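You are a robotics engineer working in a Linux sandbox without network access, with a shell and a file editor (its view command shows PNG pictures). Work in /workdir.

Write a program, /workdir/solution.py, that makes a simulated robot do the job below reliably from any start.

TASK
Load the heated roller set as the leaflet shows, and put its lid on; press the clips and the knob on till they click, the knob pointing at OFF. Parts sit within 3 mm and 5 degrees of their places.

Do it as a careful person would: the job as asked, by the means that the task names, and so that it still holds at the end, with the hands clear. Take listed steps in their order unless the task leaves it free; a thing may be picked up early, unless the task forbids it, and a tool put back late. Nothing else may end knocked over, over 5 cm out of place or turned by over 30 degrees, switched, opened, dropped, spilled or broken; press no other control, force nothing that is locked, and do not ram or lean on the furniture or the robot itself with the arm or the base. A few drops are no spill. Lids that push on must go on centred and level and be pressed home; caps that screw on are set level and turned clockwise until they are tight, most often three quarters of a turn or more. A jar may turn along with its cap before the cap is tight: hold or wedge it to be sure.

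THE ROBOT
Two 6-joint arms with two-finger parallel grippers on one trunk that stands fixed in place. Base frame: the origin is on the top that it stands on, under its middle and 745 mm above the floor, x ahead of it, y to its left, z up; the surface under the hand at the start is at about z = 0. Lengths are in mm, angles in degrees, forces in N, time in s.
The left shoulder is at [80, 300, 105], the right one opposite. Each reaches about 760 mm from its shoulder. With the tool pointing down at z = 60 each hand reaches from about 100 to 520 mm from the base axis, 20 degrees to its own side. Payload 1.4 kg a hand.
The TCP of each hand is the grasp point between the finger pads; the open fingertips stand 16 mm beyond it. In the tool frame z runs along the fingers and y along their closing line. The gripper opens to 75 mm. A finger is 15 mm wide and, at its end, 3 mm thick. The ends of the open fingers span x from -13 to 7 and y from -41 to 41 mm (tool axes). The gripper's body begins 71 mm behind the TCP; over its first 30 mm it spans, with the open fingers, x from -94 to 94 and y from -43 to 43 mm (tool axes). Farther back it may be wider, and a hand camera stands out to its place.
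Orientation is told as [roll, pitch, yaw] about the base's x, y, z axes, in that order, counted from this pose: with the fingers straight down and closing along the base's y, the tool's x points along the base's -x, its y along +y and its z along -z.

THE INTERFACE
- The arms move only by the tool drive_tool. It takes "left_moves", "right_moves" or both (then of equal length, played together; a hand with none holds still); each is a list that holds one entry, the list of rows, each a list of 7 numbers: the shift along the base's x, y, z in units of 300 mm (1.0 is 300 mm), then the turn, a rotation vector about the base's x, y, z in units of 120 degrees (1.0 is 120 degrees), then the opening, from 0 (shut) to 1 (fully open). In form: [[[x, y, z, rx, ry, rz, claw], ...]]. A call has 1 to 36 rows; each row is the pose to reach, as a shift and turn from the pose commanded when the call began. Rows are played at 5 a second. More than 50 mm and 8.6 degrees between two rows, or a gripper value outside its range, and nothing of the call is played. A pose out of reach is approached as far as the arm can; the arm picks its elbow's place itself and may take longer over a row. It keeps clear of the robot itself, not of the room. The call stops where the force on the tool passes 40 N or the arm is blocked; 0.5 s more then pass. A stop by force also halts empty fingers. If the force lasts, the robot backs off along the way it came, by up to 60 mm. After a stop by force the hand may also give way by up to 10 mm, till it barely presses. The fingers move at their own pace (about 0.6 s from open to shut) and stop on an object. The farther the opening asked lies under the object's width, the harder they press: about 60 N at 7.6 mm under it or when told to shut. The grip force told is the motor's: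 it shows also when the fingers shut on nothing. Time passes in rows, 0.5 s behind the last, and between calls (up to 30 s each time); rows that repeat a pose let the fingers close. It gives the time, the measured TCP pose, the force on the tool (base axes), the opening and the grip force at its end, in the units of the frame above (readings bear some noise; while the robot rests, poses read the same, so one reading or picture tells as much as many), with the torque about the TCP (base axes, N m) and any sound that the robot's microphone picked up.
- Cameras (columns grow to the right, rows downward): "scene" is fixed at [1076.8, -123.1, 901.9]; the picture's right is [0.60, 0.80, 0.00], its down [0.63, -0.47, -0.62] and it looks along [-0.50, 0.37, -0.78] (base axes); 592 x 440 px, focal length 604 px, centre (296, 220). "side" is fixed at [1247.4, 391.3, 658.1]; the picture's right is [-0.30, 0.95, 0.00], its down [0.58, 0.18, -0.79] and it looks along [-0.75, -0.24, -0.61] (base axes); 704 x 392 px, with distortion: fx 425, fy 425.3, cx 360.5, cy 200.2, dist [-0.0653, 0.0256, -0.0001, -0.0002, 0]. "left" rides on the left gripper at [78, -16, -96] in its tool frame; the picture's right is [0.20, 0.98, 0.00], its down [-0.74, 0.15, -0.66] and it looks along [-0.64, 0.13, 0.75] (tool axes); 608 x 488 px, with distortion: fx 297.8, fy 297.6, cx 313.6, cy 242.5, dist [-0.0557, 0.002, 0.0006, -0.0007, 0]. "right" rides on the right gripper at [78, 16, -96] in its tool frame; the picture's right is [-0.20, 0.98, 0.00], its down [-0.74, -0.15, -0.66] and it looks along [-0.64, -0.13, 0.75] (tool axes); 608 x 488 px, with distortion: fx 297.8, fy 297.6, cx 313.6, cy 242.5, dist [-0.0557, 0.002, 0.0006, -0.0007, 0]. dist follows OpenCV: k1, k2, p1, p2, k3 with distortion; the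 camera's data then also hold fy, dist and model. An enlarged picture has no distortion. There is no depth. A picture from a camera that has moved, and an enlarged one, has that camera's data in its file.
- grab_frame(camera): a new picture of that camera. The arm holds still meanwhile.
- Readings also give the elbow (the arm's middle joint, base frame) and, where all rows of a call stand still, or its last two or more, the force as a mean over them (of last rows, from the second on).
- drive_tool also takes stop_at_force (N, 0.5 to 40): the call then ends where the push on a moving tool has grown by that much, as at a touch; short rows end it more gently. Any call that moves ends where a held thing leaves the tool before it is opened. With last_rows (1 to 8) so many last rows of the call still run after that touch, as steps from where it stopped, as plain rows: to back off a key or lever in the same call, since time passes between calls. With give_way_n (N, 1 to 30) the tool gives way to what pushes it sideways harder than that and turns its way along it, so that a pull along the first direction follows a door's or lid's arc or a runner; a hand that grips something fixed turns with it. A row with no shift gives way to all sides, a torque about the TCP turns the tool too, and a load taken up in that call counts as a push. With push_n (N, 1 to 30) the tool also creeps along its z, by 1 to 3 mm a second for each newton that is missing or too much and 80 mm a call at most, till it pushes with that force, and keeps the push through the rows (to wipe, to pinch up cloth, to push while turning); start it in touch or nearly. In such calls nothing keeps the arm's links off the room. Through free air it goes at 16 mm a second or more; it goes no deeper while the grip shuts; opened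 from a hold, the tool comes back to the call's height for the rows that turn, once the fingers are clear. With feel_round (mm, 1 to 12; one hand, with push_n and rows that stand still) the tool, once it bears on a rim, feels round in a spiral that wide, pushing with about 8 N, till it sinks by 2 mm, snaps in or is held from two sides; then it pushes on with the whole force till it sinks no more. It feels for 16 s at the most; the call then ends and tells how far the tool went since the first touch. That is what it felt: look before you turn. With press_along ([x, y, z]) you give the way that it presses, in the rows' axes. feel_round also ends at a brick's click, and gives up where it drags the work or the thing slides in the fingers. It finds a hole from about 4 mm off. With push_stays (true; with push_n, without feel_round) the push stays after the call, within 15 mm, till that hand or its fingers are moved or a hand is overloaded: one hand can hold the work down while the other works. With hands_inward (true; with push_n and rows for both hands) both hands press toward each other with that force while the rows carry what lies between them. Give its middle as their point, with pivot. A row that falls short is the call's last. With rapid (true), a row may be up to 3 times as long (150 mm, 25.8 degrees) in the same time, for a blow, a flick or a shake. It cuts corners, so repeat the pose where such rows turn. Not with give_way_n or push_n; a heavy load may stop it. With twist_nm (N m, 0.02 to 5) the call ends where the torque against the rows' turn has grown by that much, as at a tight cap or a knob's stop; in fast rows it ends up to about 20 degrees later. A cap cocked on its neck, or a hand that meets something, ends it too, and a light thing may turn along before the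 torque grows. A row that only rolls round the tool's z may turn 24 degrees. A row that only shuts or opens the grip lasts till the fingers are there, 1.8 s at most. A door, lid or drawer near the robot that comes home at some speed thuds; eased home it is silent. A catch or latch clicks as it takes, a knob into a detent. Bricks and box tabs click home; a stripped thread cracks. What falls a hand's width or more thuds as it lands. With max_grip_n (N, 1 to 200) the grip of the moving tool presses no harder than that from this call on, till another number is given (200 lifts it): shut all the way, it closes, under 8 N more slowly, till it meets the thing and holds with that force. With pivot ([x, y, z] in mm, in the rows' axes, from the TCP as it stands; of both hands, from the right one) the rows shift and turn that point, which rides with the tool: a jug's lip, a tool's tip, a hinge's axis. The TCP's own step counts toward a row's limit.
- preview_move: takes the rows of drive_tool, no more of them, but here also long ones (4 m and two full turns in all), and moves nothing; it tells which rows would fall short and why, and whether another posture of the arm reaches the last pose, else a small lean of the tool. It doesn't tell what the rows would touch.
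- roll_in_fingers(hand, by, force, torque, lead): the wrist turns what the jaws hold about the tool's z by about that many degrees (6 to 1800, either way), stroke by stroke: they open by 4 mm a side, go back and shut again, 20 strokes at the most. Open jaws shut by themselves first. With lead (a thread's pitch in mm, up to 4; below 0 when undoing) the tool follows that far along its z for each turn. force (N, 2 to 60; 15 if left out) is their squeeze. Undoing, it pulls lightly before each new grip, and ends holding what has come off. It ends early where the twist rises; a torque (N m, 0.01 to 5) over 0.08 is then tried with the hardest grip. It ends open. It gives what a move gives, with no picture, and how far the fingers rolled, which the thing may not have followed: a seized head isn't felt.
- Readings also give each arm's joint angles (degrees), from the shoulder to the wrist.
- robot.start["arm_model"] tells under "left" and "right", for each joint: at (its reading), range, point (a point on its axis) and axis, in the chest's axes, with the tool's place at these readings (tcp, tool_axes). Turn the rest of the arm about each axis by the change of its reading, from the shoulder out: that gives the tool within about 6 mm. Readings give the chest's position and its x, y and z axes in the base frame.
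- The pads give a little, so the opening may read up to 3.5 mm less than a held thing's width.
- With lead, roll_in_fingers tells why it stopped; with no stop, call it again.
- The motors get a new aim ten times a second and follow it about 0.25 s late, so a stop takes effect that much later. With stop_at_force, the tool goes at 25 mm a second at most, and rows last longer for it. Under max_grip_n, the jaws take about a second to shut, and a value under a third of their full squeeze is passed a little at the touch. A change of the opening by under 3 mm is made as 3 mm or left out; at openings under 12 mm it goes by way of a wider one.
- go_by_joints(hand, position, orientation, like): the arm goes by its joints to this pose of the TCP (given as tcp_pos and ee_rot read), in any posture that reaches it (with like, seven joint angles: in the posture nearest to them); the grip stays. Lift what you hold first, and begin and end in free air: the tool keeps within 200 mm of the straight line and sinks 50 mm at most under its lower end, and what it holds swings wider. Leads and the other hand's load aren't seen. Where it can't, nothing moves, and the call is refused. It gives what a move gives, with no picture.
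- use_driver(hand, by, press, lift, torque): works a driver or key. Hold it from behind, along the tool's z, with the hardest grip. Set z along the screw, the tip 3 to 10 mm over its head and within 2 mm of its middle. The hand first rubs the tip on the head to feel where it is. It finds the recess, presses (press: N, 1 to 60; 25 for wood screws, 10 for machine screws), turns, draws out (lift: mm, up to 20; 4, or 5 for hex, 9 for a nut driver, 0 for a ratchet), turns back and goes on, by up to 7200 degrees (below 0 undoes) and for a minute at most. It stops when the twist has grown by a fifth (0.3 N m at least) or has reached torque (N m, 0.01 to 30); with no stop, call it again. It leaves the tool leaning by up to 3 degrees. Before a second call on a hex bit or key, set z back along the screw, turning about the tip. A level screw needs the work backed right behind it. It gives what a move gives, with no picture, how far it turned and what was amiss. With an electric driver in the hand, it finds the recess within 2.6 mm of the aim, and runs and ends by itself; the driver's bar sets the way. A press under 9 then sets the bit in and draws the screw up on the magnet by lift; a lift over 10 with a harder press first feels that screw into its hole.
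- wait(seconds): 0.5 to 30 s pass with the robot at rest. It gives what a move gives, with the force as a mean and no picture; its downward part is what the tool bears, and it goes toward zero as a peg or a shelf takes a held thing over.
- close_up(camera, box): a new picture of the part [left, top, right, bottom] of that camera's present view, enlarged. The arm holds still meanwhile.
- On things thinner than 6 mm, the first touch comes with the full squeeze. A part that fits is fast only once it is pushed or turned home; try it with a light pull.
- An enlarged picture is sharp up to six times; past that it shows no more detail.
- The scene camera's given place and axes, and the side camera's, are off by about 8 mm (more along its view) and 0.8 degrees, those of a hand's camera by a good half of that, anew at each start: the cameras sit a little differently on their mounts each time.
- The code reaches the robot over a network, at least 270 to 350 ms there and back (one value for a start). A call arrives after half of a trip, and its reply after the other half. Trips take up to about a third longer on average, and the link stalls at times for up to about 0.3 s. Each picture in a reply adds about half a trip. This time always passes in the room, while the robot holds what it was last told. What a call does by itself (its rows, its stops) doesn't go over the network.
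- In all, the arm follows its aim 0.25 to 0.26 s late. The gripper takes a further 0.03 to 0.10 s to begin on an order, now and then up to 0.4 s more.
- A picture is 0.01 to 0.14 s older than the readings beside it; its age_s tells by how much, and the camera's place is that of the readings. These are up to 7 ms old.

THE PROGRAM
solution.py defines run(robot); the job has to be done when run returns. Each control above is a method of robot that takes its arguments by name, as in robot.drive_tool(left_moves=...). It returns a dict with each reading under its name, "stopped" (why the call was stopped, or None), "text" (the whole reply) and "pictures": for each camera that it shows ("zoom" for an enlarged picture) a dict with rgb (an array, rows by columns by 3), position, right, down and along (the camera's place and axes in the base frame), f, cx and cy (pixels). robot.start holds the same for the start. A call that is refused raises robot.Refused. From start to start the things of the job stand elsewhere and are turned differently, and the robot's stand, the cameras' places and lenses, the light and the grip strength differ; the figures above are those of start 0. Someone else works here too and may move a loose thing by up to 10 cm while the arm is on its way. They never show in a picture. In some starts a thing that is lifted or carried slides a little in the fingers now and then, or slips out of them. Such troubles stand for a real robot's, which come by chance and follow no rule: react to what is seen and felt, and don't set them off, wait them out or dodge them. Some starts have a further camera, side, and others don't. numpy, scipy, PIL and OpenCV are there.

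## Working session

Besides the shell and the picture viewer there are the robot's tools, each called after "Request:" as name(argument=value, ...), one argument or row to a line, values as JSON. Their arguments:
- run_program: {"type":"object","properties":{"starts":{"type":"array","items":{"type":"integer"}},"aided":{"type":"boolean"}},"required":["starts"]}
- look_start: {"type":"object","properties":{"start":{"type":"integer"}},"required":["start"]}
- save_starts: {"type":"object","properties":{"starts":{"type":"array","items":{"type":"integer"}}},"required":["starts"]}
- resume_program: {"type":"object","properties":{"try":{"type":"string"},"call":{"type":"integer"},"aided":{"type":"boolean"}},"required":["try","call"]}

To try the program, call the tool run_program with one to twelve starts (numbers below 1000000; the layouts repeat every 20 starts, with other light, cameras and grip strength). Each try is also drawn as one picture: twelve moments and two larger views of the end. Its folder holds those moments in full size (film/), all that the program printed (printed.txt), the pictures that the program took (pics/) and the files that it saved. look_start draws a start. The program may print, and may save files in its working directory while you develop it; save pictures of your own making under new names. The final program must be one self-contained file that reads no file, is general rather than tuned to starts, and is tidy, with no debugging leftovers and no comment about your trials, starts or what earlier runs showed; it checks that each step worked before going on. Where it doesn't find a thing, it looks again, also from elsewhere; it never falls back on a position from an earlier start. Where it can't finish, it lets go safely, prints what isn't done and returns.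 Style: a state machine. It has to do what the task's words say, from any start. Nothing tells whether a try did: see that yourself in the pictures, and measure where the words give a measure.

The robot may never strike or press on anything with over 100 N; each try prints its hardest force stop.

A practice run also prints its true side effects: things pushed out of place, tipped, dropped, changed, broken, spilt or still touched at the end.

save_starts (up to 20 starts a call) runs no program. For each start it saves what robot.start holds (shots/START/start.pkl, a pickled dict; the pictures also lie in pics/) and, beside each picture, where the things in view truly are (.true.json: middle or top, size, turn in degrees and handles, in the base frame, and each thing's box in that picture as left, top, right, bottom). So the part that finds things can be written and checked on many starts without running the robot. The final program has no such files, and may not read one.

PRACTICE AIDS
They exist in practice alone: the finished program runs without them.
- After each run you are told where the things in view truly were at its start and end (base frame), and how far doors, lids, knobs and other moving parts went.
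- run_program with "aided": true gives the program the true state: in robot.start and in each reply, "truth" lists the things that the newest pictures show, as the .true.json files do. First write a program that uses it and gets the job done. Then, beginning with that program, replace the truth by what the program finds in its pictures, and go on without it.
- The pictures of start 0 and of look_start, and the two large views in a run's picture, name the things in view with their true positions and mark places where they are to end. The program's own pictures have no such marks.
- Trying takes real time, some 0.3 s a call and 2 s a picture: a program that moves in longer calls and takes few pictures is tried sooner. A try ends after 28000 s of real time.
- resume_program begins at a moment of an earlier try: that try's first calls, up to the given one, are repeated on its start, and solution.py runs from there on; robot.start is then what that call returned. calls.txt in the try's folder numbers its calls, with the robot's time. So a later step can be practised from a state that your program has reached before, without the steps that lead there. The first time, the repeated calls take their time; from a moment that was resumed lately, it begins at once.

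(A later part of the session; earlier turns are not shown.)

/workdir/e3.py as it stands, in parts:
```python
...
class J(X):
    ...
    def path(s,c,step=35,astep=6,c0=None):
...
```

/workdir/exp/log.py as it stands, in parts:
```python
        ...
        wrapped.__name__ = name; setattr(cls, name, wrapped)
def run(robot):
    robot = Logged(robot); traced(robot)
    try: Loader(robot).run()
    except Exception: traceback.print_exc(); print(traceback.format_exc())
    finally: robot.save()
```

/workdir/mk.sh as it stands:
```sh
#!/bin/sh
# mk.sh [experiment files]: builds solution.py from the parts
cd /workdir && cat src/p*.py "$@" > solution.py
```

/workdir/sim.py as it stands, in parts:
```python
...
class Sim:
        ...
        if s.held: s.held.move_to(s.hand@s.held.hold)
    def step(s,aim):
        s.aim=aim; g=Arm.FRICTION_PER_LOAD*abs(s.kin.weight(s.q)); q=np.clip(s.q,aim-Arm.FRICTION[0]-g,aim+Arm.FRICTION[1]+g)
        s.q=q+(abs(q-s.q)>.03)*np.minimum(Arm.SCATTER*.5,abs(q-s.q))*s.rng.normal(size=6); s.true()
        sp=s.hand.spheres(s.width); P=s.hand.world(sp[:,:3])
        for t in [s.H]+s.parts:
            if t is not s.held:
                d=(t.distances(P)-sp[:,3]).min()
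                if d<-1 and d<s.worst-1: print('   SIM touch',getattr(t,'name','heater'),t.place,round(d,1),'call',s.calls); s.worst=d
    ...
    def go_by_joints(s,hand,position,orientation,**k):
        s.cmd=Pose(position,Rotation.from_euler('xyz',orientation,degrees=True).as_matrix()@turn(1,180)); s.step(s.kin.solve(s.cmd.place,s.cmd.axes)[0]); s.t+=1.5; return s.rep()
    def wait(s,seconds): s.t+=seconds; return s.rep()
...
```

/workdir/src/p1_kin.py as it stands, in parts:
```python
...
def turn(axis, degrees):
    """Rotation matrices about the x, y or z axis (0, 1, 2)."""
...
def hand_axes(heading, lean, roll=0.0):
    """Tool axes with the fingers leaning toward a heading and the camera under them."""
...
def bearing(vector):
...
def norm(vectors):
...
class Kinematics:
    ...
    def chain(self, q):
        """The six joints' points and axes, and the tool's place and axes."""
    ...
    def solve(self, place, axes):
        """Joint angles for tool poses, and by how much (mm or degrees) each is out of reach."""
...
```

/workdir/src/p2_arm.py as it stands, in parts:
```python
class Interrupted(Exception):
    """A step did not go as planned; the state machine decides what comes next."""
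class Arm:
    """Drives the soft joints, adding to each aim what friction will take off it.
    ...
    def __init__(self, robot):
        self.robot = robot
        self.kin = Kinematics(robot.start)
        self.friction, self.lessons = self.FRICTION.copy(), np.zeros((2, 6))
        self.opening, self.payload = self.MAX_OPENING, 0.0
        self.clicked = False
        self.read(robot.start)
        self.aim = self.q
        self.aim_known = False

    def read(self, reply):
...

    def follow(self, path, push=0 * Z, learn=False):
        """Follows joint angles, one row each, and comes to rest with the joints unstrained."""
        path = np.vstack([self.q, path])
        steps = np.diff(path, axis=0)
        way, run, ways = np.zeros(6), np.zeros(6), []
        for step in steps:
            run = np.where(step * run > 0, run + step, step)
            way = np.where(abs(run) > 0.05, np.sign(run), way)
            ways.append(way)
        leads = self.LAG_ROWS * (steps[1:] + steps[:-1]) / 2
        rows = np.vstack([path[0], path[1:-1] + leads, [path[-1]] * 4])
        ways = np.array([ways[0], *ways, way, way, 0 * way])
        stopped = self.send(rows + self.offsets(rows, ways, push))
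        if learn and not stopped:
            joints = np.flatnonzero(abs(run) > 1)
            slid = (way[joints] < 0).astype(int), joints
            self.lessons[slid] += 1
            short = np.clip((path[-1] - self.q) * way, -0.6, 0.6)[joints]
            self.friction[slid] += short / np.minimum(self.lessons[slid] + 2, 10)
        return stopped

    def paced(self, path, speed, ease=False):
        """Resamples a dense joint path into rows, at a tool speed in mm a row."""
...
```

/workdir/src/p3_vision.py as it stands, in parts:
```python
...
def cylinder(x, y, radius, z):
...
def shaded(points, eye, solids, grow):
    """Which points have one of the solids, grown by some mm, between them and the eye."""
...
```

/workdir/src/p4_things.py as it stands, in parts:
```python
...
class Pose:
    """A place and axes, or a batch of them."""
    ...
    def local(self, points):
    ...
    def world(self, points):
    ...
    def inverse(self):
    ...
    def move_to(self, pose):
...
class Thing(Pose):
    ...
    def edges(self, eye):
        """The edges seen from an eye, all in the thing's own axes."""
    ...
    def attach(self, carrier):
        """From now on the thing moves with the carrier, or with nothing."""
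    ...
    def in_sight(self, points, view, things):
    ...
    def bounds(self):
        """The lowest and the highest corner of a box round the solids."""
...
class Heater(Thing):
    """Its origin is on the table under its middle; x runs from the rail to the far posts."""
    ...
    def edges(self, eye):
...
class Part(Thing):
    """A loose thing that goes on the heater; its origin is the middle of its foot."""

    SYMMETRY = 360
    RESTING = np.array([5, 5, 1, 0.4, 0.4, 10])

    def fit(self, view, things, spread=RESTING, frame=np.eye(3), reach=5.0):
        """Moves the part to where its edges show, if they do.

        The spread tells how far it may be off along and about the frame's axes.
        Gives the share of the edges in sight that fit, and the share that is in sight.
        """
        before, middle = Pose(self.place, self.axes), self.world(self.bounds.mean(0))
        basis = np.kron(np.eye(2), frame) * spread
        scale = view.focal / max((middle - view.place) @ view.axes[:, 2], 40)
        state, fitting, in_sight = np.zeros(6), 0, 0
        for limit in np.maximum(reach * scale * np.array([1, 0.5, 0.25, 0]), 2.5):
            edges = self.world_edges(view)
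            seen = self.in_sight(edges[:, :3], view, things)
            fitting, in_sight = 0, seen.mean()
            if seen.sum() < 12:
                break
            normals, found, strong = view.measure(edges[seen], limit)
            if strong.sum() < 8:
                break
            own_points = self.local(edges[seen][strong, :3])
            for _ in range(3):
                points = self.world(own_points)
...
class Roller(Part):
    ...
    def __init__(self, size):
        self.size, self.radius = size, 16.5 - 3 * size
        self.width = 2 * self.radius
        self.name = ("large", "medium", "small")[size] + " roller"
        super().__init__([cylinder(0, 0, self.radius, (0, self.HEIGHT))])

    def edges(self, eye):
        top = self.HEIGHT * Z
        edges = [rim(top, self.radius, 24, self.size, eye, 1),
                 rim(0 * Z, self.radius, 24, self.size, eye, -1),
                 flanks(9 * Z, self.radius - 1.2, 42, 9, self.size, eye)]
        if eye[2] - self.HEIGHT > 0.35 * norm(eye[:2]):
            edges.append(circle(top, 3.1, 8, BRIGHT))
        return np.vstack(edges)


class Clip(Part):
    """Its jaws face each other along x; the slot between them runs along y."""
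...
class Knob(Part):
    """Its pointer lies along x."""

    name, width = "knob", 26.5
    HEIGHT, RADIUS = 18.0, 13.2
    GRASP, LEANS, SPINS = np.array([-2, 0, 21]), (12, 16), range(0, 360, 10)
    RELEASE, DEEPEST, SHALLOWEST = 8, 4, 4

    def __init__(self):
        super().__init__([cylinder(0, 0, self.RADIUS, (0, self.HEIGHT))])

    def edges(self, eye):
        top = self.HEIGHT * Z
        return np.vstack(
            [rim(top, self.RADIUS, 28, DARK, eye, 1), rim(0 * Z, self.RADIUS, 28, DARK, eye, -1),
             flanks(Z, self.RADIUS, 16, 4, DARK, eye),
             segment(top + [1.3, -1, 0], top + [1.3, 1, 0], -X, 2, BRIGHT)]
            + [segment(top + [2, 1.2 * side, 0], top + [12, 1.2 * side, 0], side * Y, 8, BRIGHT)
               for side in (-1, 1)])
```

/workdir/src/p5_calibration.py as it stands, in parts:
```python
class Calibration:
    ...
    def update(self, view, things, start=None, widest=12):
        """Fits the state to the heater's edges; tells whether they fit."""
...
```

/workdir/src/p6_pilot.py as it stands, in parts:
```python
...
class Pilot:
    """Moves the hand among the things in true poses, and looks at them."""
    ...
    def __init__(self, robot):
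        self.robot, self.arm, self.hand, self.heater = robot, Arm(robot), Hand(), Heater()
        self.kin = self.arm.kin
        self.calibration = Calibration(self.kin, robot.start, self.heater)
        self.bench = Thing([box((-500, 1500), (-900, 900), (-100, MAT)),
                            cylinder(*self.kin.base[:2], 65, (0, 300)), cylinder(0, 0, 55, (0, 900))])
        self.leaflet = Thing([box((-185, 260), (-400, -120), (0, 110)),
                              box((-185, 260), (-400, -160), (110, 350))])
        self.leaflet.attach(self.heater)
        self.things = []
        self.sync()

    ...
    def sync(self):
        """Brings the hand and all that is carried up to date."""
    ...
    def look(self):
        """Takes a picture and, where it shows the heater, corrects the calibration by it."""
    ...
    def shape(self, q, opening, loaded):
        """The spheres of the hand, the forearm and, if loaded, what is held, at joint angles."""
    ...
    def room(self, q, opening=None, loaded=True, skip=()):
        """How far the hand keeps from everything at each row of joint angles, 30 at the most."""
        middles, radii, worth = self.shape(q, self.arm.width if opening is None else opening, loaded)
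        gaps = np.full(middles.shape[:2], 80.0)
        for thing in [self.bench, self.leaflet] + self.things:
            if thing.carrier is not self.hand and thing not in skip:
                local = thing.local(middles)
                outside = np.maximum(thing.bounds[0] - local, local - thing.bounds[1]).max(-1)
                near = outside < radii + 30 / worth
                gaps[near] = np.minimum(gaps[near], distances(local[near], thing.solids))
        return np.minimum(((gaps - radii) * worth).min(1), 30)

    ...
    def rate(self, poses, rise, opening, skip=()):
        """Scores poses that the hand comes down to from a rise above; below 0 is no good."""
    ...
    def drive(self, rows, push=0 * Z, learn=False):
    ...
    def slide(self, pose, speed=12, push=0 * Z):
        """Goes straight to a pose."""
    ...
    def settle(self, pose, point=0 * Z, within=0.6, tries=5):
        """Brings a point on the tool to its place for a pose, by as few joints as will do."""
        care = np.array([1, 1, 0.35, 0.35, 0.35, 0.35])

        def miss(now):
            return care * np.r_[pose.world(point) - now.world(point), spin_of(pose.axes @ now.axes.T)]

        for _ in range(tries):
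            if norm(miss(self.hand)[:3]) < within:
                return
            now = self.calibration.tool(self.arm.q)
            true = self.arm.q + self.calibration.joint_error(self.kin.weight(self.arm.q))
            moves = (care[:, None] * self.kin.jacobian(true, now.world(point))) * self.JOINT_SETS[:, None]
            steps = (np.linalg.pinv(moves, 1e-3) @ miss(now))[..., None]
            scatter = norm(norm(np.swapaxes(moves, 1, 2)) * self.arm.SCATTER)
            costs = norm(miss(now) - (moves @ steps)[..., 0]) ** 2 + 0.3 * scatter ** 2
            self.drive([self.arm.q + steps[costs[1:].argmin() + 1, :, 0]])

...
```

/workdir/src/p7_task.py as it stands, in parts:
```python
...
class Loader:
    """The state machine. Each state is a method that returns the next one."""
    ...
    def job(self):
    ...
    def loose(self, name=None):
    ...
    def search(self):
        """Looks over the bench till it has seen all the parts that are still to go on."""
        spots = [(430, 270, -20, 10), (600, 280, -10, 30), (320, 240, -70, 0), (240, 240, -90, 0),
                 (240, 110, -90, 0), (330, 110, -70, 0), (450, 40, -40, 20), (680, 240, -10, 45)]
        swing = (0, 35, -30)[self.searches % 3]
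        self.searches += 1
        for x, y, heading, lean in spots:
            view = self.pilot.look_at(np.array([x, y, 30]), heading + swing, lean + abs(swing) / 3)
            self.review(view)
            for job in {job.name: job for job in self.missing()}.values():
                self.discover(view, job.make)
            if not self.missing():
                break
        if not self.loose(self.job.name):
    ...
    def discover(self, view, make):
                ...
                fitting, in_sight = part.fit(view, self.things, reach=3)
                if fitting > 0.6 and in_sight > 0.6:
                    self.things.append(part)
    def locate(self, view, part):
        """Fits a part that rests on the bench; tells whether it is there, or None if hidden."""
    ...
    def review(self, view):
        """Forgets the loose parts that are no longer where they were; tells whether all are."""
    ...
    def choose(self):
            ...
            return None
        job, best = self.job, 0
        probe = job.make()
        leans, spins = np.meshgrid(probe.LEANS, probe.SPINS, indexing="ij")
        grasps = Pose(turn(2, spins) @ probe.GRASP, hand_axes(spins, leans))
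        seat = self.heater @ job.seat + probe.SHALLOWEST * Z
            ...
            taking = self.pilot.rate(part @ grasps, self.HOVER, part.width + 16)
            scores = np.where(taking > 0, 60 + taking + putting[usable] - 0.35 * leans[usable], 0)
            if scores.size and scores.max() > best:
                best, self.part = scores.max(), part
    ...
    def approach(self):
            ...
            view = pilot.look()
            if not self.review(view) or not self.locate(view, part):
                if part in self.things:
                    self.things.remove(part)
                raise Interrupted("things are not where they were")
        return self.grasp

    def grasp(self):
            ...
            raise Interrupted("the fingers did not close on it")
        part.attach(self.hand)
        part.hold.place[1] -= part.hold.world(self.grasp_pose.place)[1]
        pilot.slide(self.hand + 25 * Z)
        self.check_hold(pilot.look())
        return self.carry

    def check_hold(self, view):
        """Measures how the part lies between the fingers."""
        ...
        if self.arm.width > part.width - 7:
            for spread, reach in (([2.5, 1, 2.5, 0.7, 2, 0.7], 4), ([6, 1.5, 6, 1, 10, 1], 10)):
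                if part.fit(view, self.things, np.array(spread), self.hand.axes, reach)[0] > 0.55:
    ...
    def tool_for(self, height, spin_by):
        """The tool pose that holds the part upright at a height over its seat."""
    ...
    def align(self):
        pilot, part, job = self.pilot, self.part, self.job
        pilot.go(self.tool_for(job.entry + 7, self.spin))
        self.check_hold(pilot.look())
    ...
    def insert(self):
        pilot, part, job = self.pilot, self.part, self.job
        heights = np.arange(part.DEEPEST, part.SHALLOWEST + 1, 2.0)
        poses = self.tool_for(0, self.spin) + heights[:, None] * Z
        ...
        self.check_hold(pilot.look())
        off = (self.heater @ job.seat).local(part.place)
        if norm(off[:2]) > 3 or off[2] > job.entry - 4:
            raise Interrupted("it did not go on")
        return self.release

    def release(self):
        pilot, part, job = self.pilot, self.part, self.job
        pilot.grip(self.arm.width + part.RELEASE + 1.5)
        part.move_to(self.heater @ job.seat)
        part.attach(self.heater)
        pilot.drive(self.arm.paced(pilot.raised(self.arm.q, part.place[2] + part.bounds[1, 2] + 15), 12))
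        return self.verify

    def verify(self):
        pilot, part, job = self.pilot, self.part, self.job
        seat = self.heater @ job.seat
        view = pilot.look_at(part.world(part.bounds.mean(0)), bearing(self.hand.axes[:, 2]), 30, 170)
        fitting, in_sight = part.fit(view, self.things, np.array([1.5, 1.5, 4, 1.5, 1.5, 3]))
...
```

View /workdir/v/a.png

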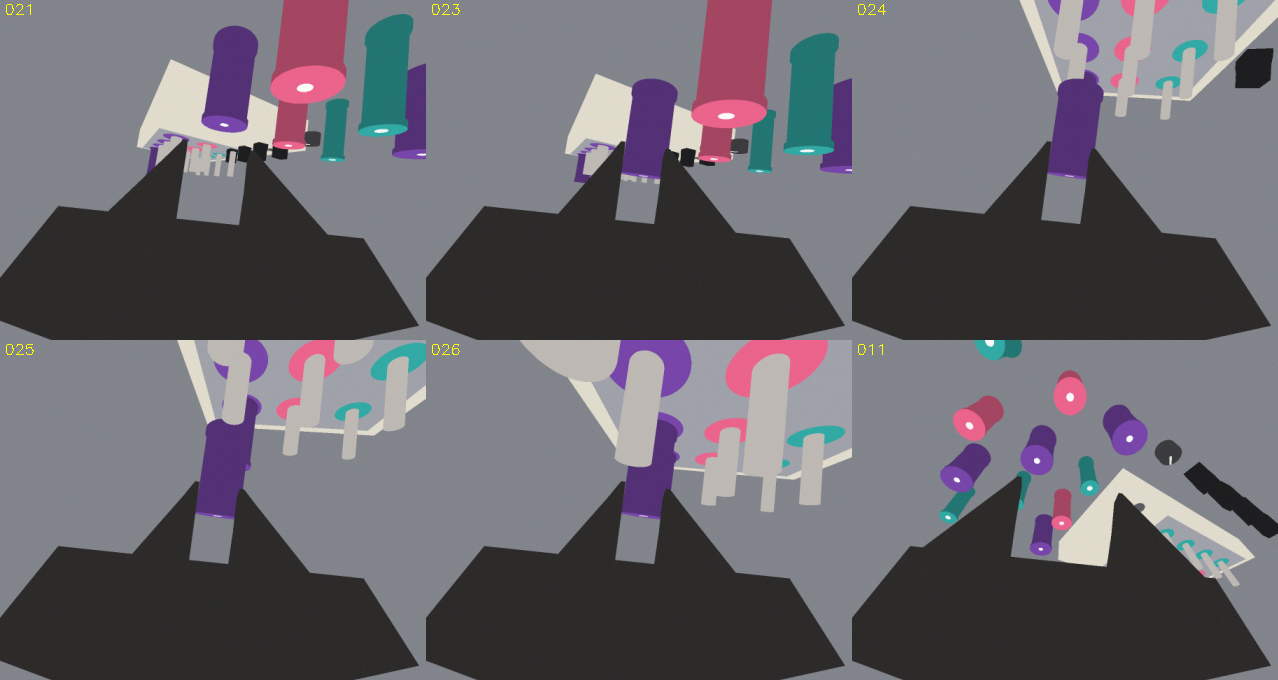

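```bash
cd /workdir && python3 - <<'EOF'
s=open('src/p2_arm.py').read()
s=s.replace('''    def follow(self, path, push=0 * Z, learn=False):
        """Follows joint angles, one row each, and comes to rest with the joints unstrained."""''','''    def follow(self, path, push=0 * Z, learn=False):
        """Follows joint angles, one row each, and comes to rest with the joints unstrained.

        In free air it may learn from how far each joint fell short.
        """''')
a=s.index('            joints = np.flatnonzero(abs(run) > 1)'); b=s.index('        return stopped\n\n    def paced')
s=s[:a]+'''            joints = np.flatnonzero(abs(run) > (0.05 if len(steps) == 1 else 1))
            short = np.clip((path[-1] - self.q) * way, -0.6, 0.6)
            stuck = (self.q - path[0]) * way < 0.04
            gain = np.where(stuck, 1, 0.35 if len(steps) == 1 else 0.15)
            self.friction[(way[joints] < 0).astype(int), joints] += (gain * short)[joints]
'''+s[b:]
s=s.replace("self.friction, self.lessons = self.FRICTION.copy(), np.zeros((2, 6))","self.friction = self.FRICTION.copy()")
open('src/p2_arm.py','w').write(s)
s=open('src/p6_pilot.py').read()
s=s.replace("self.drive([self.arm.q + steps[costs[1:].argmin() + 1, :, 0]])","self.drive([self.arm.q + steps[costs[1:].argmin() + 1, :, 0]], learn=tries > 1)")
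open('src/p6_pilot.py','w').write(s)
s=open('src/p4_things.py').read()
s=s.replace('''    def fit(self, view, things, spread''','''    def stands_out(self, edges, view, things):
        """Which edges are in sight and not seen against a part of the same colour."""
        seen = self.in_sight(edges[:, :3], view, things)
        beyond = edges[:, :3] + 2 * (edges[:, :3] - view.place)
        for other in things:
            if other is not self and isinstance(other, Part) and other.colour == self.colour:
                seen &= ~shaded(other.local(edges[:, :3]), other.local(beyond), other.solids, 1.5)
        return seen

    def fit(self, view, things, spread''')
s=s.replace("seen = self.in_sight(edges[:, :3], view, things)\n            fitting, in_sight","seen = self.stands_out(edges, view, things)\n            fitting, in_sight")
s=s.replace('''    SYMMETRY = 360
''','''    colour = DARK
    SYMMETRY = 360
''')
s=s.replace("self.size, self.radius = size, 16.5 - 3 * size","self.colour, self.radius = size, 16.5 - 3 * size").replace("self.size, eye","self.colour, eye")
open('src/p4_things.py','w').write(s)
s=open('src/p7_task.py').read()
s=s.replace('''        self.check_hold(pilot.look())
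        off = (self''','''        off = (self''')
s=s.replace("if norm(off[:2]) > 3 or off[2] > job.entry - 4:","print('inserted', off, height)\n        if norm(off[:2]) > 4 or off[2] > job.entry - 5:")
s=s.replace("job.entry + 7, self.spin","job.entry + 9, self.spin")
open('src/p7_task.py','w').write(s)
s=open('sim.py').read()
s=s.replace("t.size","t.colour").replace("        s.aim=aim; g=","        s.aim,aim=aim,aim-(Arm.LAG_ROWS*(aim-s.aim) if lag else 0); g=").replace("def step(s,aim):","def step(s,aim,lag=True):").replace("s.step(s.kin.solve(s.cmd.place,s.cmd.axes)[0]); s.t+=1.5","s.step(s.kin.solve(s.cmd.place,s.cmd.axes)[0],False); s.t+=1.5")
open('sim.py','w').write(s)
EOF
time python3 sim.py 15 exp/log.py 2>&1 | grep -v '^\[' | tail -80
```

```text
   SIM grasp large roller [-205.  140.    9.] side -0.6 lean 56 heading -79
inserted [ 0.1  0.6 17.9] 18.0
   SIM released large roller off [ 0.2  0.6 17.9] tilt 0.5 yaw 54.9 t 73
verify large roller 1.0 0.6428571428571429 [-0.5  0.3  0.3]
   SIM grasp large roller [-205.  -58.    9.] side 0.1 lean 44 heading 11
inserted [1.1 0.1 5.5] 4.0
   SIM released large roller off [ 2.  -0.1  5.3] tilt 1.0 yaw -30.8 t 105
verify large roller 1.0 0.32 [-0.9  0.2  0.4]
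   SIM grasp large roller [-271.   74.    9.] side -0.2 lean 44 heading -104
inserted [0.2 0.6 4.2] 4.0
   SIM released large roller off [0.5 0.6 4.2] tilt 0.1 yaw 84.0 t 140
verify large roller 0.76 0.5 [-1.3  0.3  0.6]
   SIM grasp large roller [-337.    8.    9.] side 0.2 lean 25 heading 57
inserted [-0.2  1.3  3.5] 4.0
   SIM released large roller off [0.1 1.  3.3] tilt 0.5 yaw -77.2 t 180
verify large roller 0.9473684210526315 0.38 [-1.   0.3  0.3]
   SIM grasp medium roller [-205.    8.    9.] side 1.3 lean 52 heading -90
inserted [-0.5  0.5  4.7] 4.0
   SIM released medium roller off [0.  0.5 4.5] tilt 1.1 yaw 70.5 t 216
verify medium roller 1.0 0.6666666666666666 [-0.8  0.2  0.3]
   SIM grasp medium roller [-271.  -58.    9.] side 0.6 lean 40 heading 30
inserted [1.5 0.7 5.4] 4.0
   SIM released medium roller off [2.  0.7 5.4] tilt 0.8 yaw -40.2 t 258
verify medium roller 1.0 0.46 [-1.3  0.   0.4]
   SIM grasp medium roller [-271.  140.    9.] side 0.6 lean 31 heading 92
inserted [ 1.3 -0.5  5.9] 4.0
   SIM released medium roller off [ 2.1 -0.5  5.4] tilt 0.7 yaw -105.2 t 295
verify medium roller 0.8333333333333334 0.48 [-1.4  0.1  0.7]
   SIM grasp medium roller [-337.   74.    9.] side 1.1 lean 20 heading 76
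inserted [ 1.1 -0.4  5.1] 4.0
   SIM released medium roller off [ 1.2 -0.3  4.8] tilt 0.2 yaw -89.3 t 331
verify medium roller 0.6451612903225806 0.62 [-1.3  0.1  0.7]
   SIM grasp small roller [-205.   74.    9.] side -0.3 lean 48 heading 51
inserted [ 0.2 -0.   4.3] 4.0
   SIM released small roller off [0.5 0.1 4.3] tilt 1.1 yaw -59.2 t 365
verify small roller 0.9069767441860465 0.86 [-1.3 -0.1  0.8]
   SIM grasp small roller [-337.  -58.    9.] side 0.8 lean 40 heading 22
inserted [1.2 0.2 6. ] 4.0
   SIM released small roller off [1.5 0.3 6.1] tilt 0.2 yaw -31.0 t 403
verify small roller 1.0 0.46 [-1.1 -0.1  0.5]
   SIM grasp small roller [-271.    8.    9.] side -0.6 lean 28 heading 42
inserted [0.  0.2 4.5] 4.0
   SIM released small roller off [-0.1  0.4  4.1] tilt 0.9 yaw -56.2 t 435
verify small roller 1.0 0.36 [-1.2  0.1  0.6]
small roller: none is within reach
sim time 441 pics 79 calls 235 cpu 21
real	0m21.075s
user	0m21.083s
sys	0m0.170s
```

```bash
cd /workdir && cat > /tmp/d2.py <<'EOF'
import sys; sys.path.insert(0,'/workdir')
from sim import *
sim=Sim(15); L=Loader(sim); P=L.pilot; P.calibration.x[33:]=[550,142,0]; P.heater.move_to(sim.H); P.things.append(P.heater); P.sync()
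r=Roller(2); r.move_to(Pose([213,282,9])); P.things.append(r)
leans,spins=np.meshgrid(range(12,60,8),range(-120,121,20),indexing='ij')
g=Pose(turn(2,spins)@r.GRASP,hand_axes(spins,leans))
np.set_printoptions(precision=0)
print(spins[0]); print(P.rate(r@g,38,37)); q,short=P.calibration.solve(r@g); print(short); print(q[1])
EOF
python3 /tmp/d2.py
```

```text
[-120 -100  -80  -60  -40  -20    0   20   40   60   80  100  120]
[[ -18.  -19.  -20.  -21.  -22.  -45.  -34.  -22.  -22.  -21.  -19.  -18. -100.]
 [-100.  -15.  -22.  -26.  -29.  -55.  -42.  -30.  -27.  -23.  -19.   -8. -100.]
 [-100.   -7.  -25.  -31.  -39.  -62.  -47.  -42.  -34.  -26.  -14. -100. -100.]
 [-100. -100.  -24.  -37.  -51.  -66.  -66.  -56.  -41.  -30.   -5. -100. -100.]
 [-100. -100.  -13.  -42.  -63.  -78.  -80.  -72.  -47.  -30. -100. -100. -100.]
 [-100. -100. -100.  -47.  -71.  -96. -100.  -72.  -52. -100. -100. -100. -100.]]
[[ 0.  0.  0.  0.  0.  0.  0.  0.  0.  0.  0.  0.  8.]
 [ 4.  0.  0.  0.  0.  0.  0.  0.  0.  0.  0.  0. 17.]
 [13.  0.  0.  0.  0.  0.  0.  0.  0.  0.  0.  6. 24.]
 [21.  4.  0.  0.  0.  0.  0.  0.  0.  0.  0. 15. 31.]
 [29. 14.  0.  0.  0.  0.  0.  0.  0.  0.  7. 24. 37.]
 [36. 24.  7.  0.  0.  0.  0.  0.  0.  0. 18. 32. 43.]]
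[[   1.  -20.  134.   76.   72. -116.]
 [   1.  -24.  136.   71.   70. -100.]
 [   1.  -28.  138.   66.   70.  -78.]
 [   2.  -31.  140.   60.   73.  -57.]
 [   3.  -34.  142.   56.   78.  -35.]
 [   5.  -36.  143.   54.   85.  -14.]
 [   7.  -36.  143.   53.   92.    7.]
 [   9.  -35.  142.   55.  100.   28.]
 [  11.  -32.  141.   59.  105.   49.]
 [  12.  -29.  139.   64.  109.   71.]
 [  12.  -25.  137.   69.  110.   92.]
 [  12.  -21.  135.   75.  108.  113.]
 [  11.  -18.  133.   79.  105.  116.]]
```

```bash
cd /workdir && python3 - <<'EOF'
s=open('src/p6_pilot.py').read()
s=s.replace("cylinder(*self.kin.base[:2], 65, (0, 300))","cylinder(*self.kin.base[:2], 62, (0, 150))")
s=s.replace('''        gaps = np.full(middles.shape[:2], 80.0)
''','''        shoulder, elbow = np.moveaxis(self.kin.chain(q)[0][:, None, 1:3], 2, 0)
        along = ((middles - shoulder) * (elbow - shoulder)).sum(-1) / self.kin.links[0] ** 2
        gaps = norm(middles - shoulder - np.clip(along, 0, 1)[..., None] * (elbow - shoulder)) - 35
        gaps[:, -4:] = 80
''')
open('src/p6_pilot.py','w').write(s)
EOF
python3 /tmp/d2.py | head -7; time python3 sim.py 15 exp/log.py 2>&1 | grep -v '^\[' | tail -22
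```

```text
[-120 -100  -80  -60  -40  -20    0   20   40   60   80  100  120]
[[  46.   47.   48.   48.  -15.  -25.  -22.   40.   49.   48.   47.   47. -100.]
 [-100.   46.   47.   48.  -15.  -38.  -33.   39.   48.   47.   47.   46. -100.]
 [-100.   45.   46.   47.  -15.  -52.  -43.   38.   47.   46.   46. -100. -100.]
 [-100. -100.   45.   46.  -15.  -63.  -45.   37.   41.   45.   45. -100. -100.]
 [-100. -100.   44.   44.  -15.  -64.  -46.   -5.   37.   44. -100. -100. -100.]
 [-100. -100. -100.   42.  -15.  -64.  -46.  -12.   33. -100. -100. -100. -100.]]
   SIM grasp large roller [-337.    8.    9.] side 0.9 lean 56 heading -13
inserted [ 0.3  0.5 17.4] 18.0
   SIM released large roller off [ 0.5  0.5 17.2] tilt 0.9 yaw -12.1 t 71
verify large roller 1.0 0.6428571428571429 [-0.7  0.3  0.3]
large roller: things are not where they were
sim time 86 pics 20 calls 46 cpu 6
real	0m6.713s
user	0m6.800s
sys	0m0.113s
```

```bash
cd /workdir && python3 - <<'EOF'
s=open('exp/log.py').read()
s=s.replace("def run(robot):",'''_fit = Part.fit
def fit(self, view, *a, **k):
    b = self.place.copy(); r = _fit(self, view, *a, **k)
    if self.carrier or (r[0] < .7 and r[1] > .35 and self in a[0]): print('    fit', self.name, self.place, '%.2f %.2f' % r, 'moved', self.place - b)
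    return r
Part.fit = fit
_look = Pilot.look
def look(self):
    v = _look(self); print('  look #%d' % (len(self.robot.log) - 1), 'due' * v.heater_due, 'seen' * v.heater_seen, *map(float, v.report), 'at', self.hand.place, 'lean %.0f' % np.degrees(np.arccos(-self.hand.axes[2, 2])), 'heading %.0f' % bearing(self.hand.axes[:, 2]))
    self.robot.log[-1].update(q=v.q, load=v.load, width=v.width, x=self.calibration.x.copy(), cov=self.calibration.cov.astype(np.float32), things=[(type(t).__name__, getattr(t, 'colour', 0), t.place.copy(), t.axes.copy(), type(t.carrier).__name__) for t in self.things])
    return v
Pilot.look = look
def run(robot):''')
open('exp/log.py','w').write(s)
EOF
time python3 sim.py 15 exp/log.py 2>&1 | tail -22;  python3 mont.py v/a.png 2 1 /tmp/dry/019.png /tmp/dry/020.png
```

```text
    fit large roller [213.2 147.2  37. ] 1.00 0.70 moved [ 0.2 -0.1  0.1]
[31 56s] carry
  look #33 due seen 89.0 0.96 0.4 at [605.3 116.4 174.6] lean 56 heading -25
    fit large roller [604.3 116.8 121.9] 1.00 0.70 moved [-0.   0.   0.1]
[33 61s] align
  look #35   14.0 0.0 0.0 at [667.   88.9 156.1] lean 55 heading -25
    fit large roller [665.6  89.2 103.4] 1.00 0.70 moved [ 0. -0.  0.]
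[36 67s] insert
inserted [ 0.3  0.5 17.4] 18.0
[38 71s] release
   SIM released large roller off [ 0.5  0.5 17.2] tilt 0.9 yaw -12.1 t 71
[40 74s] verify
  look #42 due seen 110.0 0.98 0.1 at [636.8  96.  139.5] lean 46 heading -25
    fit large roller [665.3  89.3  51.5] 1.00 0.64 moved [-0.7  0.3  0.3]
verify large roller 1.0 0.6428571428571429 [-0.7  0.3  0.3]
[42 77s] choose
[42 77s] approach
  look #44 due seen 93.0 0.66 1.0 at [278.8 215.3 100.5] lean 44 heading -4
  look #46   0.0 0.0 0.0 at [278.2 215.8  61.4] lean 44 heading -4
large roller: things are not where they were
[46 85s] recover
sim time 86 pics 20 calls 46 cpu 6
real	0m6.283s
user	0m6.376s
sys	0m0.098s
```

View /workdir/v/a.png

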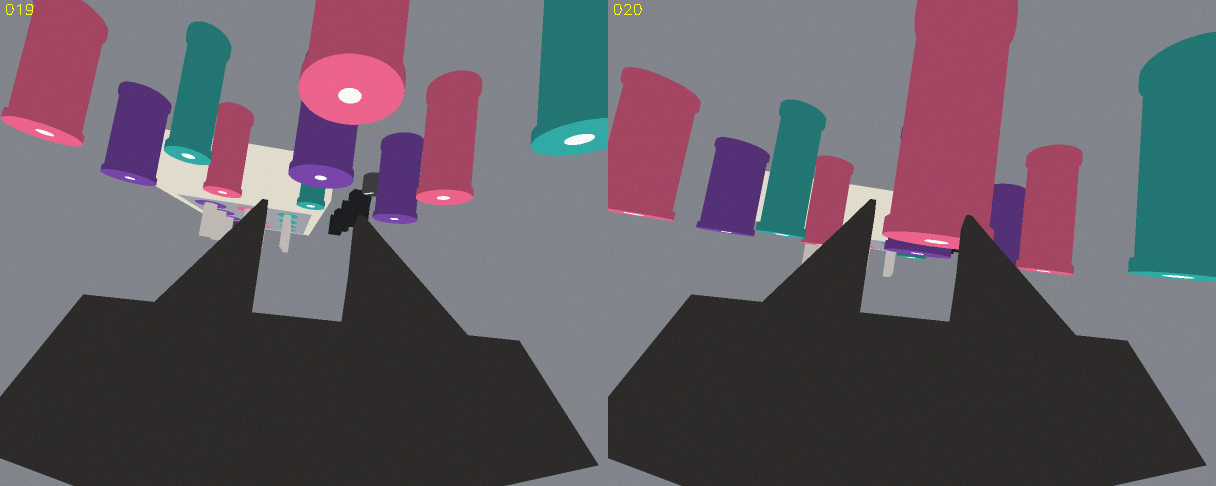

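```bash
cd /workdir && python3 - <<'EOF'
s=open('src/p7_task.py').read()
s=s.replace('''            scores = np.where(taking > 0, 60 + taking + putting[usable] - 0.35 * leans[usable], 0)
''','''            eyes = (part @ grasps + 15 * Z).world(self.pilot.calibration.mount_place)
            aims = eyes * 0 + part.world(part.bounds.mean(0))
            hidden = np.any([shaded(other.local(aims), other.local(eyes), other.solids, 6)
                             for other in self.things if other is not part], 0)
            scores = (taking > 0) * (60 + taking + putting[usable] - 0.35 * leans[usable] - 10 * hidden)
''')
s=s.replace('''            if not self.review(view) or not self.locate(view, part):
                if part in self.things:
                    self.things.remove(part)
                raise Interrupted("things are not where they were")
''','''            if not self.review(view) or rise and not self.locate(view, part):
                if part in self.things:
                    self.things.remove(part)
                raise Interrupted("things are not where they were")
''')
s=s.replace('''        part.attach(self.hand)
        part.hold.place[1] -= part.hold.world(self.grasp_pose.place)[1]
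        pilot.slide(self.hand + 25 * Z)
        self.check_hold(pilot.look())
''','''        part.move_to(self.hand @ self.grasp_pose.inverse())
        part.attach(self.hand)
        pilot.slide(self.hand + 25 * Z)
''')
s=s.replace("(([2.5, 1, 2.5, 0.7, 2, 0.7], 4), ([6, 1.5, 6, 1, 10, 1], 10))","(([2.5, 1, 2.5, 0.7, 2, part.TWIST], 4), ([6, 1.5, 6, 1, 10, part.TWIST], 10))")
s=s.replace('''            raise Interrupted("it did not go on")
        return self.release
''','''            raise Interrupted("it did not go on")
        if isinstance(part, Knob):
            self.push_home(self.tool_for(0, self.spin))
        return self.release

    def push_home(self, pose):
        """Presses toward a pose, harder and harder, till it clicks."""
        q = self.pilot.calibration.solve(pose)[0]
        for force in (6, 12, 18, 24, 30, 36):
            if self.arm.clicked:
                break
            self.pilot.drive([q], -force * Z)
            print('pushed', force, self.arm.force, pose.local(self.hand.place), self.arm.clicked)
        self.pilot.drive([self.arm.q])
''')
s=s.replace('''        heights = np.arange(part.DEEPEST''','''        self.arm.clicked = False
        heights = np.arange(part.DEEPEST''')
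s=s.replace('''        return self.verify

''','''        return self.press if isinstance(part, Clip) and not self.arm.clicked else self.verify

    def press(self):
        pilot, part = self.pilot, self.part
        axes = self.heater.axes @ hand_axes(0, 11)
        tip = 16 * Z
        top = (self.heater @ self.job.seat).world([0, 0, part.bounds[1, 2] - 3])
        pose = Pose(top - axes @ tip, axes)
        self.arm.opening = 6
        pilot.go(pose + 20 * Z)
        view = pilot.look()
        print('loose', part.fit(view, self.things, np.array([1.5, 1.5, 4, 1.5, 1.5, 3])), (self.heater @ self.job.seat).local(part.place))
        pilot.settle(pose + 14 * Z, tip, within=0.8)
        pilot.slide(pose, speed=6)
        self.push_home(pose)
        pilot.slide(pose + 25 * Z)
        return self.verify

''')
open('src/p7_task.py','w').write(s)
s=open('src/p4_things.py').read()
s=s.replace('''    SYMMETRY = 360
''','''    SYMMETRY, TWIST = 360, 0.8
''').replace('''    HEIGHT, RADIUS = 18.0, 13.2
''','''    HEIGHT, RADIUS, TWIST = 18.0, 13.2, 4
''')
open('src/p4_things.py','w').write(s)
EOF
time python3 sim.py 15 exp/log.py > /tmp/o.txt 2>&1; grep -v '^\[\|look\|fit\|pushed' /tmp/o.txt| tail -32; tail -5 /tmp/o.txt
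```

```text
   SIM touch heater [550. 142.   0.] -2.5 call 291
   SIM touch clip [432.  104.   51.2] -6.9 call 291
   SIM touch heater [550. 142.   0.] -14.8 call 292
   SIM touch heater [550. 142.   0.] -17.1 call 292
   SIM touch heater [550. 142.   0.] -19.6 call 293
   SIM touch heater [550. 142.   0.] -21.0 call 294
   SIM touch heater [550. 142.   0.] -20.8 call 295
   SIM touch heater [550. 142.   0.] -20.6 call 296
verify clip 1.0 0.6590909090909091 [-0.5  0.1  0.2]
   SIM grasp clip [120. 145.   9.] side -0.5 lean 40 heading 5
inserted [ 0.8 -0.1  6.5] 6.0
   SIM released clip off [ 2.  -0.   6.4] tilt 0.2 yaw 0.5 t 593
loose (np.float64(1.0), np.float64(0.5681818181818182)) [-0.3  0.   0.5]
   SIM touch clip [432.  138.   51.2] -1.7 call 319
   SIM touch clip [432.  138.   51.2] -5.0 call 319
   SIM touch clip [432.  138.   51.2] -2.6 call 320
   SIM touch clip [432.  138.   51.2] -8.2 call 321
   SIM touch heater [550. 142.   0.] -1.3 call 322
   SIM touch clip [432.  138.   51.2] -5.7 call 322
   SIM touch heater [550. 142.   0.] -12.8 call 323
   SIM touch heater [550. 142.   0.] -14.5 call 323
   SIM touch heater [550. 142.   0.] -16.9 call 324
   SIM touch heater [550. 142.   0.] -20.9 call 324
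   SIM touch heater [550. 142.   0.] -17.9 call 325
   SIM touch heater [550. 142.   0.] -20.7 call 325
   SIM touch heater [550. 142.   0.] -17.9 call 326
   SIM touch heater [550. 142.   0.] -16.9 call 327
   SIM touch heater [550. 142.   0.] -18.5 call 327
   SIM touch heater [550. 142.   0.] -19.6 call 327
verify clip 1.0 0.6590909090909091 [-0.2  0.   0.1]
clip: none is within reach
sim time 626 pics 90 calls 330 cpu 25
verify clip 1.0 0.6590909090909091 [-0.2  0.   0.1]
[330 626s] choose
clip: none is within reach
[330 626s] recover
sim time 626 pics 90 calls 330 cpu 25
real	0m25.185s
user	0m25.007s
sys	0m0.136s
```

```bash
cd /workdir && grep 'SIM grasp clip\|released clip' /tmp/o.txt; cat > /tmp/d2.py <<'EOF'
import sys; sys.path.insert(0,'/workdir')
from sim import *
sim=Sim(15); L=Loader(sim); P=L.pilot; P.calibration.x[33:]=[550,142,0]; P.heater.move_to(sim.H); P.things.append(P.heater); P.sync()
for size in range(3):
    for p in Heater.POSTS[size]:
        r=Roller(size); r.move_to(sim.H@Pose(p)); r.attach(P.heater); P.things.append(r)
P.things+=sim.parts[12:17]
np.set_printoptions(precision=0)
leans=np.arange(16,61,4); print(leans)
g=Pose(np.tile(Clip.GRASP,(len(leans),1)),hand_axes(0*leans,leans))
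for c in sim.parts[12:16]: print('take',c.place,P.rate(c@g,38,40))
for s in Heater.SLOTS:
    print('put',s,P.rate((sim.H@Pose(s)+12*Z)@g,15,27))
    r=Clip(); r.move_to(sim.H@Pose(s)); r.attach(P.heater); P.things.append(r)
EOF
python3 /tmp/d2.py
```

```text
   SIM grasp clip [-60. 145.   9.] side -0.2 lean 16 heading -5
   SIM released clip off [0.1 1.1 5.7] tilt 0.3 yaw 0.3 t 463
   SIM grasp clip [  0. 145.   9.] side 0.3 lean 16 heading 4
   SIM released clip off [0.5 0.2 5.7] tilt 0.5 yaw 0.6 t 530
   SIM grasp clip [120. 145.   9.] side -0.5 lean 40 heading 5
   SIM released clip off [ 2.  -0.   6.4] tilt 0.2 yaw 0.5 t 593
[16 20 24 28 32 36 40 44 48 52 56 60]
take [490. 287.   9.] [ 52.  52.  52.  51.  50.  50.  49.  49.  49.  44.  34. -11.]
take [550. 287.   9.] [ 50.  49.  48.  47.  46.  40.  34.  -3.  -3.  -3.  -3. -11.]
take [610. 287.   9.] [-100. -100. -100.   52.   52.   44.   35.   -8.   -8.   -8.  -11.  -11.]
take [670. 287.   9.] [-100. -100. -100. -100. -100. -100.   36.   -4.   -4.   -4.   -4.  -11.]
put [-118.  -72.   51.] [51. 51. 50. 50. 49. 49. 48. 46. 45. 44. 41. 37.]
put [-118.  -38.   51.] [43. 43. 42. 42. 42. 42. 41. 41. 41. 41. 41. 41.]
put [-118.   -4.   51.] [43. 43. 43. 42. 42. 42. 42. 42. 42. 41. 41. 41.]
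put [-118.   30.   51.] [44. 43. 43. 42. 42. 42. 42. 42. 42. 42. 42. 42.]
```

```bash
cd /workdir && sed -n 1,30p /tmp/o.txt; grep -n 'fit clip' /tmp/o.txt | head -20;  python3 mont.py v/a.png 3 0.7 /tmp/dry/009.png /tmp/dry/010.png /tmp/dry/016.png
```

```text
[0 0s] find_heater
[2 2s] calibrate
  look #4 due seen 318.0 0.96 0.3 at [503.4 173.6 173.3] lean 28 heading -40
  look #6 due seen 322.0 0.98 1.1 at [508.6 174.4 162.7] lean 23 heading -56
  look #8 due seen 285.0 0.94 0.6 at [492.9 185.9 153.7] lean 46 heading -30
  look #10 due seen 245.0 0.9 0.5 at [508.6 145.2 127.7] lean 55 heading -10
  look #12 due seen 312.0 0.97 0.6 at [489.1 115.4 168.6] lean 24 heading 11
  look #14 due seen 289.0 0.97 0.6 at [509.1 126.2 127.5] lean 23 heading 25
  look #16 due seen 253.0 0.93 0.4 at [450.6 140.8 164.3] lean 13 heading -26
[16 27s] search
  look #18 due seen 179.0 0.94 0.8 at [407.  263.8 143.7] lean 10 heading -19
  look #20 due seen 261.0 0.97 0.5 at [542.2 276.6 131.5] lean 30 heading -10
    fit clip [618.6 286.3   9.2] 0.64 1.00 moved [0.1 0.5 0.2]
  look #22 due seen 91.0 0.97 1.3 at [306.1 236.1 146.2] lean 0 heading 106
  look #24 due seen 187.0 0.96 0.4 at [226.5 240.4 145. ] lean 0 heading 77
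[24 42s] choose
[24 42s] approach
  look #26   14.0 0.0 0.0 at [213.7 149.3  99.1] lean 56 heading -8
  look #28   6.0 0.0 0.0 at [213.1 148.8  62.3] lean 56 heading -13
[28 52s] grasp
   SIM grasp large roller [-337.    8.    9.] side 0.9 lean 56 heading -13
[30 56s] carry
  look #32 due seen 102.0 0.94 0.3 at [601.2 112.6 173.2] lean 56 heading -20
    fit large roller [600.6 113.2 120.5] 1.00 0.70 moved [-0.6  0.4 -0.7]
[32 61s] align
  look #34   16.0 0.0 0.0 at [666.4  89.  158. ] lean 55 heading -20
    fit large roller [665.3  89.2 105.4] 1.00 0.70 moved [ 0.  -0.   0.1]
[35 66s] insert
inserted [0.5 0.2 5.5] 4.0
[37 71s] release
13:    fit clip [618.6 286.3   9.2] 0.64 1.00 moved [0.1 0.5 0.2]
264:    fit clip [425.   68.2  98. ] 1.00 0.43 moved [ 0.5 -0.3  0.4]
267:    fit clip [433.   69.4  81.3] 1.00 0.43 moved [ 0.1  0.  -0. ]
275:    fit clip [431.1  69.3  52.3] 1.00 0.77 moved [-0.8 -0.   1.1]
300:    fit clip [431.3  69.2  51.5] 1.00 0.66 moved [-0.6 -0.   0.3]
305:    fit clip [614.8 286.5   9.1] 0.68 0.70 moved [-2.4 -0.4  0.1]
307:    fit clip [612.7 286.1   9.5] 0.63 0.43 moved [-2.2 -0.4  0.5]
312:    fit clip [424.1 103.1  96.8] 1.00 0.45 moved [0.2 0.1 0. ]
315:    fit clip [432.8 103.8  80.4] 1.00 0.45 moved [ 0.1  0.1 -0.2]
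323:    fit clip [431.  103.2  52.3] 1.00 0.77 moved [-1.  -0.1  1.1]
346:    fit clip [431.6 103.3  51.4] 1.00 0.66 moved [-0.5  0.1  0.2]
351:    fit clip [609.7 286.4   9.9] 0.67 0.75 moved [-2.9  0.3  0.9]
353:    fit clip [611.1 287.    9.1] 0.65 0.77 moved [1.4 0.6 0.1]
358:    fit clip [391.1 137.4  97.4] 1.00 0.57 moved [-0.4 -0.5 -0. ]
361:    fit clip [431.9 138.3  80.2] 1.00 0.57 moved [-0.3  0.  -0. ]
368:    fit clip [431.6 137.3  51.7] 1.00 0.57 moved [-0.3  0.   0.5]
394:    fit clip [431.7 137.3  51.3] 1.00 0.66 moved [-0.2  0.   0.1]
```

View /workdir/v/a.png

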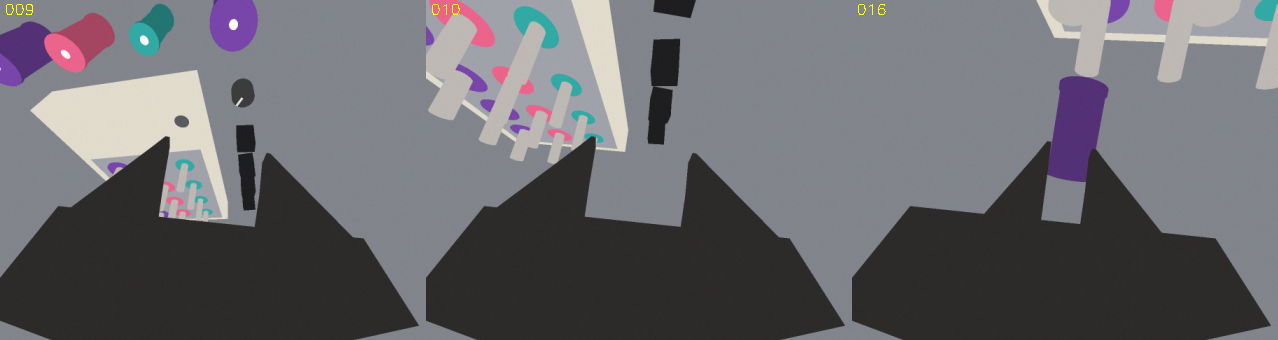

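```bash
cd /workdir && python3 - <<'EOF'
s=open('src/p7_task.py').read()
s=s.replace("[(430, 270, -20, 10), (600, 280, -10, 30), (320, 240, -70, 0),","[(480, 280, -70, 10), (630, 280, -55, 30), (320, 240, -70, 0),")
s=s.replace("if fitting > 0.6 and in_sight > 0.6:","if fitting > 0.7 and in_sight > 0.6:")
s=s.replace('''            if self.arm.clicked:
                break
''','''            if self.arm.clicked or self.hand.place[2] < pose.place[2] - 5:
                break
''')
s=s.replace('''        job, best = self.job, 0
''','''        job, best = self.job, 0
        if not self.loose(job.name):
            return self.search
''')
open('src/p7_task.py','w').write(s)
EOF
time python3 sim.py 15 exp/log.py > /tmp/o.txt 2>&1; grep 'SIM grasp\|released' /tmp/o.txt | tail -10; tail -5 /tmp/o.txt;  python3 sim.py 0 exp/log.py > /tmp/o.txt 2>&1; grep 'SIM grasp' /tmp/o.txt; tail -3 /tmp/o.txt; ./mk.sh exp/log.py
```

```text
   SIM grasp small roller [-271.    8.    9.] side 0.3 lean 28 heading -28
   SIM released small roller off [1.2 0.5 3.5] tilt 0.6 yaw 17.7 t 399
   SIM grasp small roller [-337.  140.    9.] side -0.1 lean 20 heading 22
   SIM released small roller off [2.2 0.7 4.8] tilt 0.5 yaw -30.9 t 432
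   SIM grasp clip [-60. 145.   9.] side 0.8 lean 16 heading -6
   SIM released clip off [0.8 0.5 5.6] tilt 0.4 yaw 0.4 t 463
   SIM grasp clip [  0. 145.   9.] side 0.1 lean 16 heading 6
   SIM released clip off [0.3 1.1 5.8] tilt 0.4 yaw 0.3 t 514
   SIM grasp clip [ 60. 145.   9.] side 0.2 lean 28 heading -8
   SIM released clip off [-0.6  0.8  5.9] tilt 0.4 yaw 0.4 t 570
verify clip 1.0 0.6590909090909091 [-0.1 -0.   0.1]
[318 594s] choose
clip: none is within reach
[318 594s] recover
sim time 594 pics 90 calls 318 cpu 24
   SIM grasp large roller [-337.    8.    9.] side -0.7 lean 56 heading -7
   SIM grasp large roller [-205.  140.    9.] side 0.5 lean 48 heading -84
   SIM grasp large roller [-271.   74.    9.] side 0.9 lean 36 heading 20
   SIM grasp large roller [-205.  -58.    9.] side 0.1 lean 28 heading -80
   SIM grasp medium roller [-337.   74.    9.] side 0.3 lean 52 heading -15
   SIM grasp medium roller [-271.  140.    9.] side -0.2 lean 44 heading 14
   SIM grasp medium roller [-271.  -58.    9.] side 0.9 lean 32 heading -76
   SIM grasp medium roller [-205.    8.    9.] side 0.6 lean 24 heading -36
   SIM grasp small roller [-271.    8.    9.] side 0.5 lean 52 heading -36
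   SIM grasp small roller [-337.  -58.    9.] side 0.0 lean 40 heading -66
   SIM grasp small roller [-205.   74.    9.] side 0.4 lean 32 heading -23
   SIM grasp small roller [-337.  140.    9.] side -0.5 lean 20 heading 22
   SIM grasp clip [-60. 145.   9.] side -0.1 lean 16 heading -4
   SIM grasp clip [  0. 145.   9.] side -0.4 lean 16 heading 6
   SIM grasp clip [ 60. 145.   9.] side 0.0 lean 28 heading -7
   SIM grasp clip [120. 145.   9.] side 0.3 lean 40 heading 6
   SIM grasp knob [-125.  145.    9.] side 0.4 lean 12 heading -109
verify knob 0 0.5925925925925926 [ 0. -0.  0.]
[363 684s] choose
sim time 685 pics 102 calls 363 cpu 26
real	0m24.078s
user	0m24.070s
sys	0m0.112s
```

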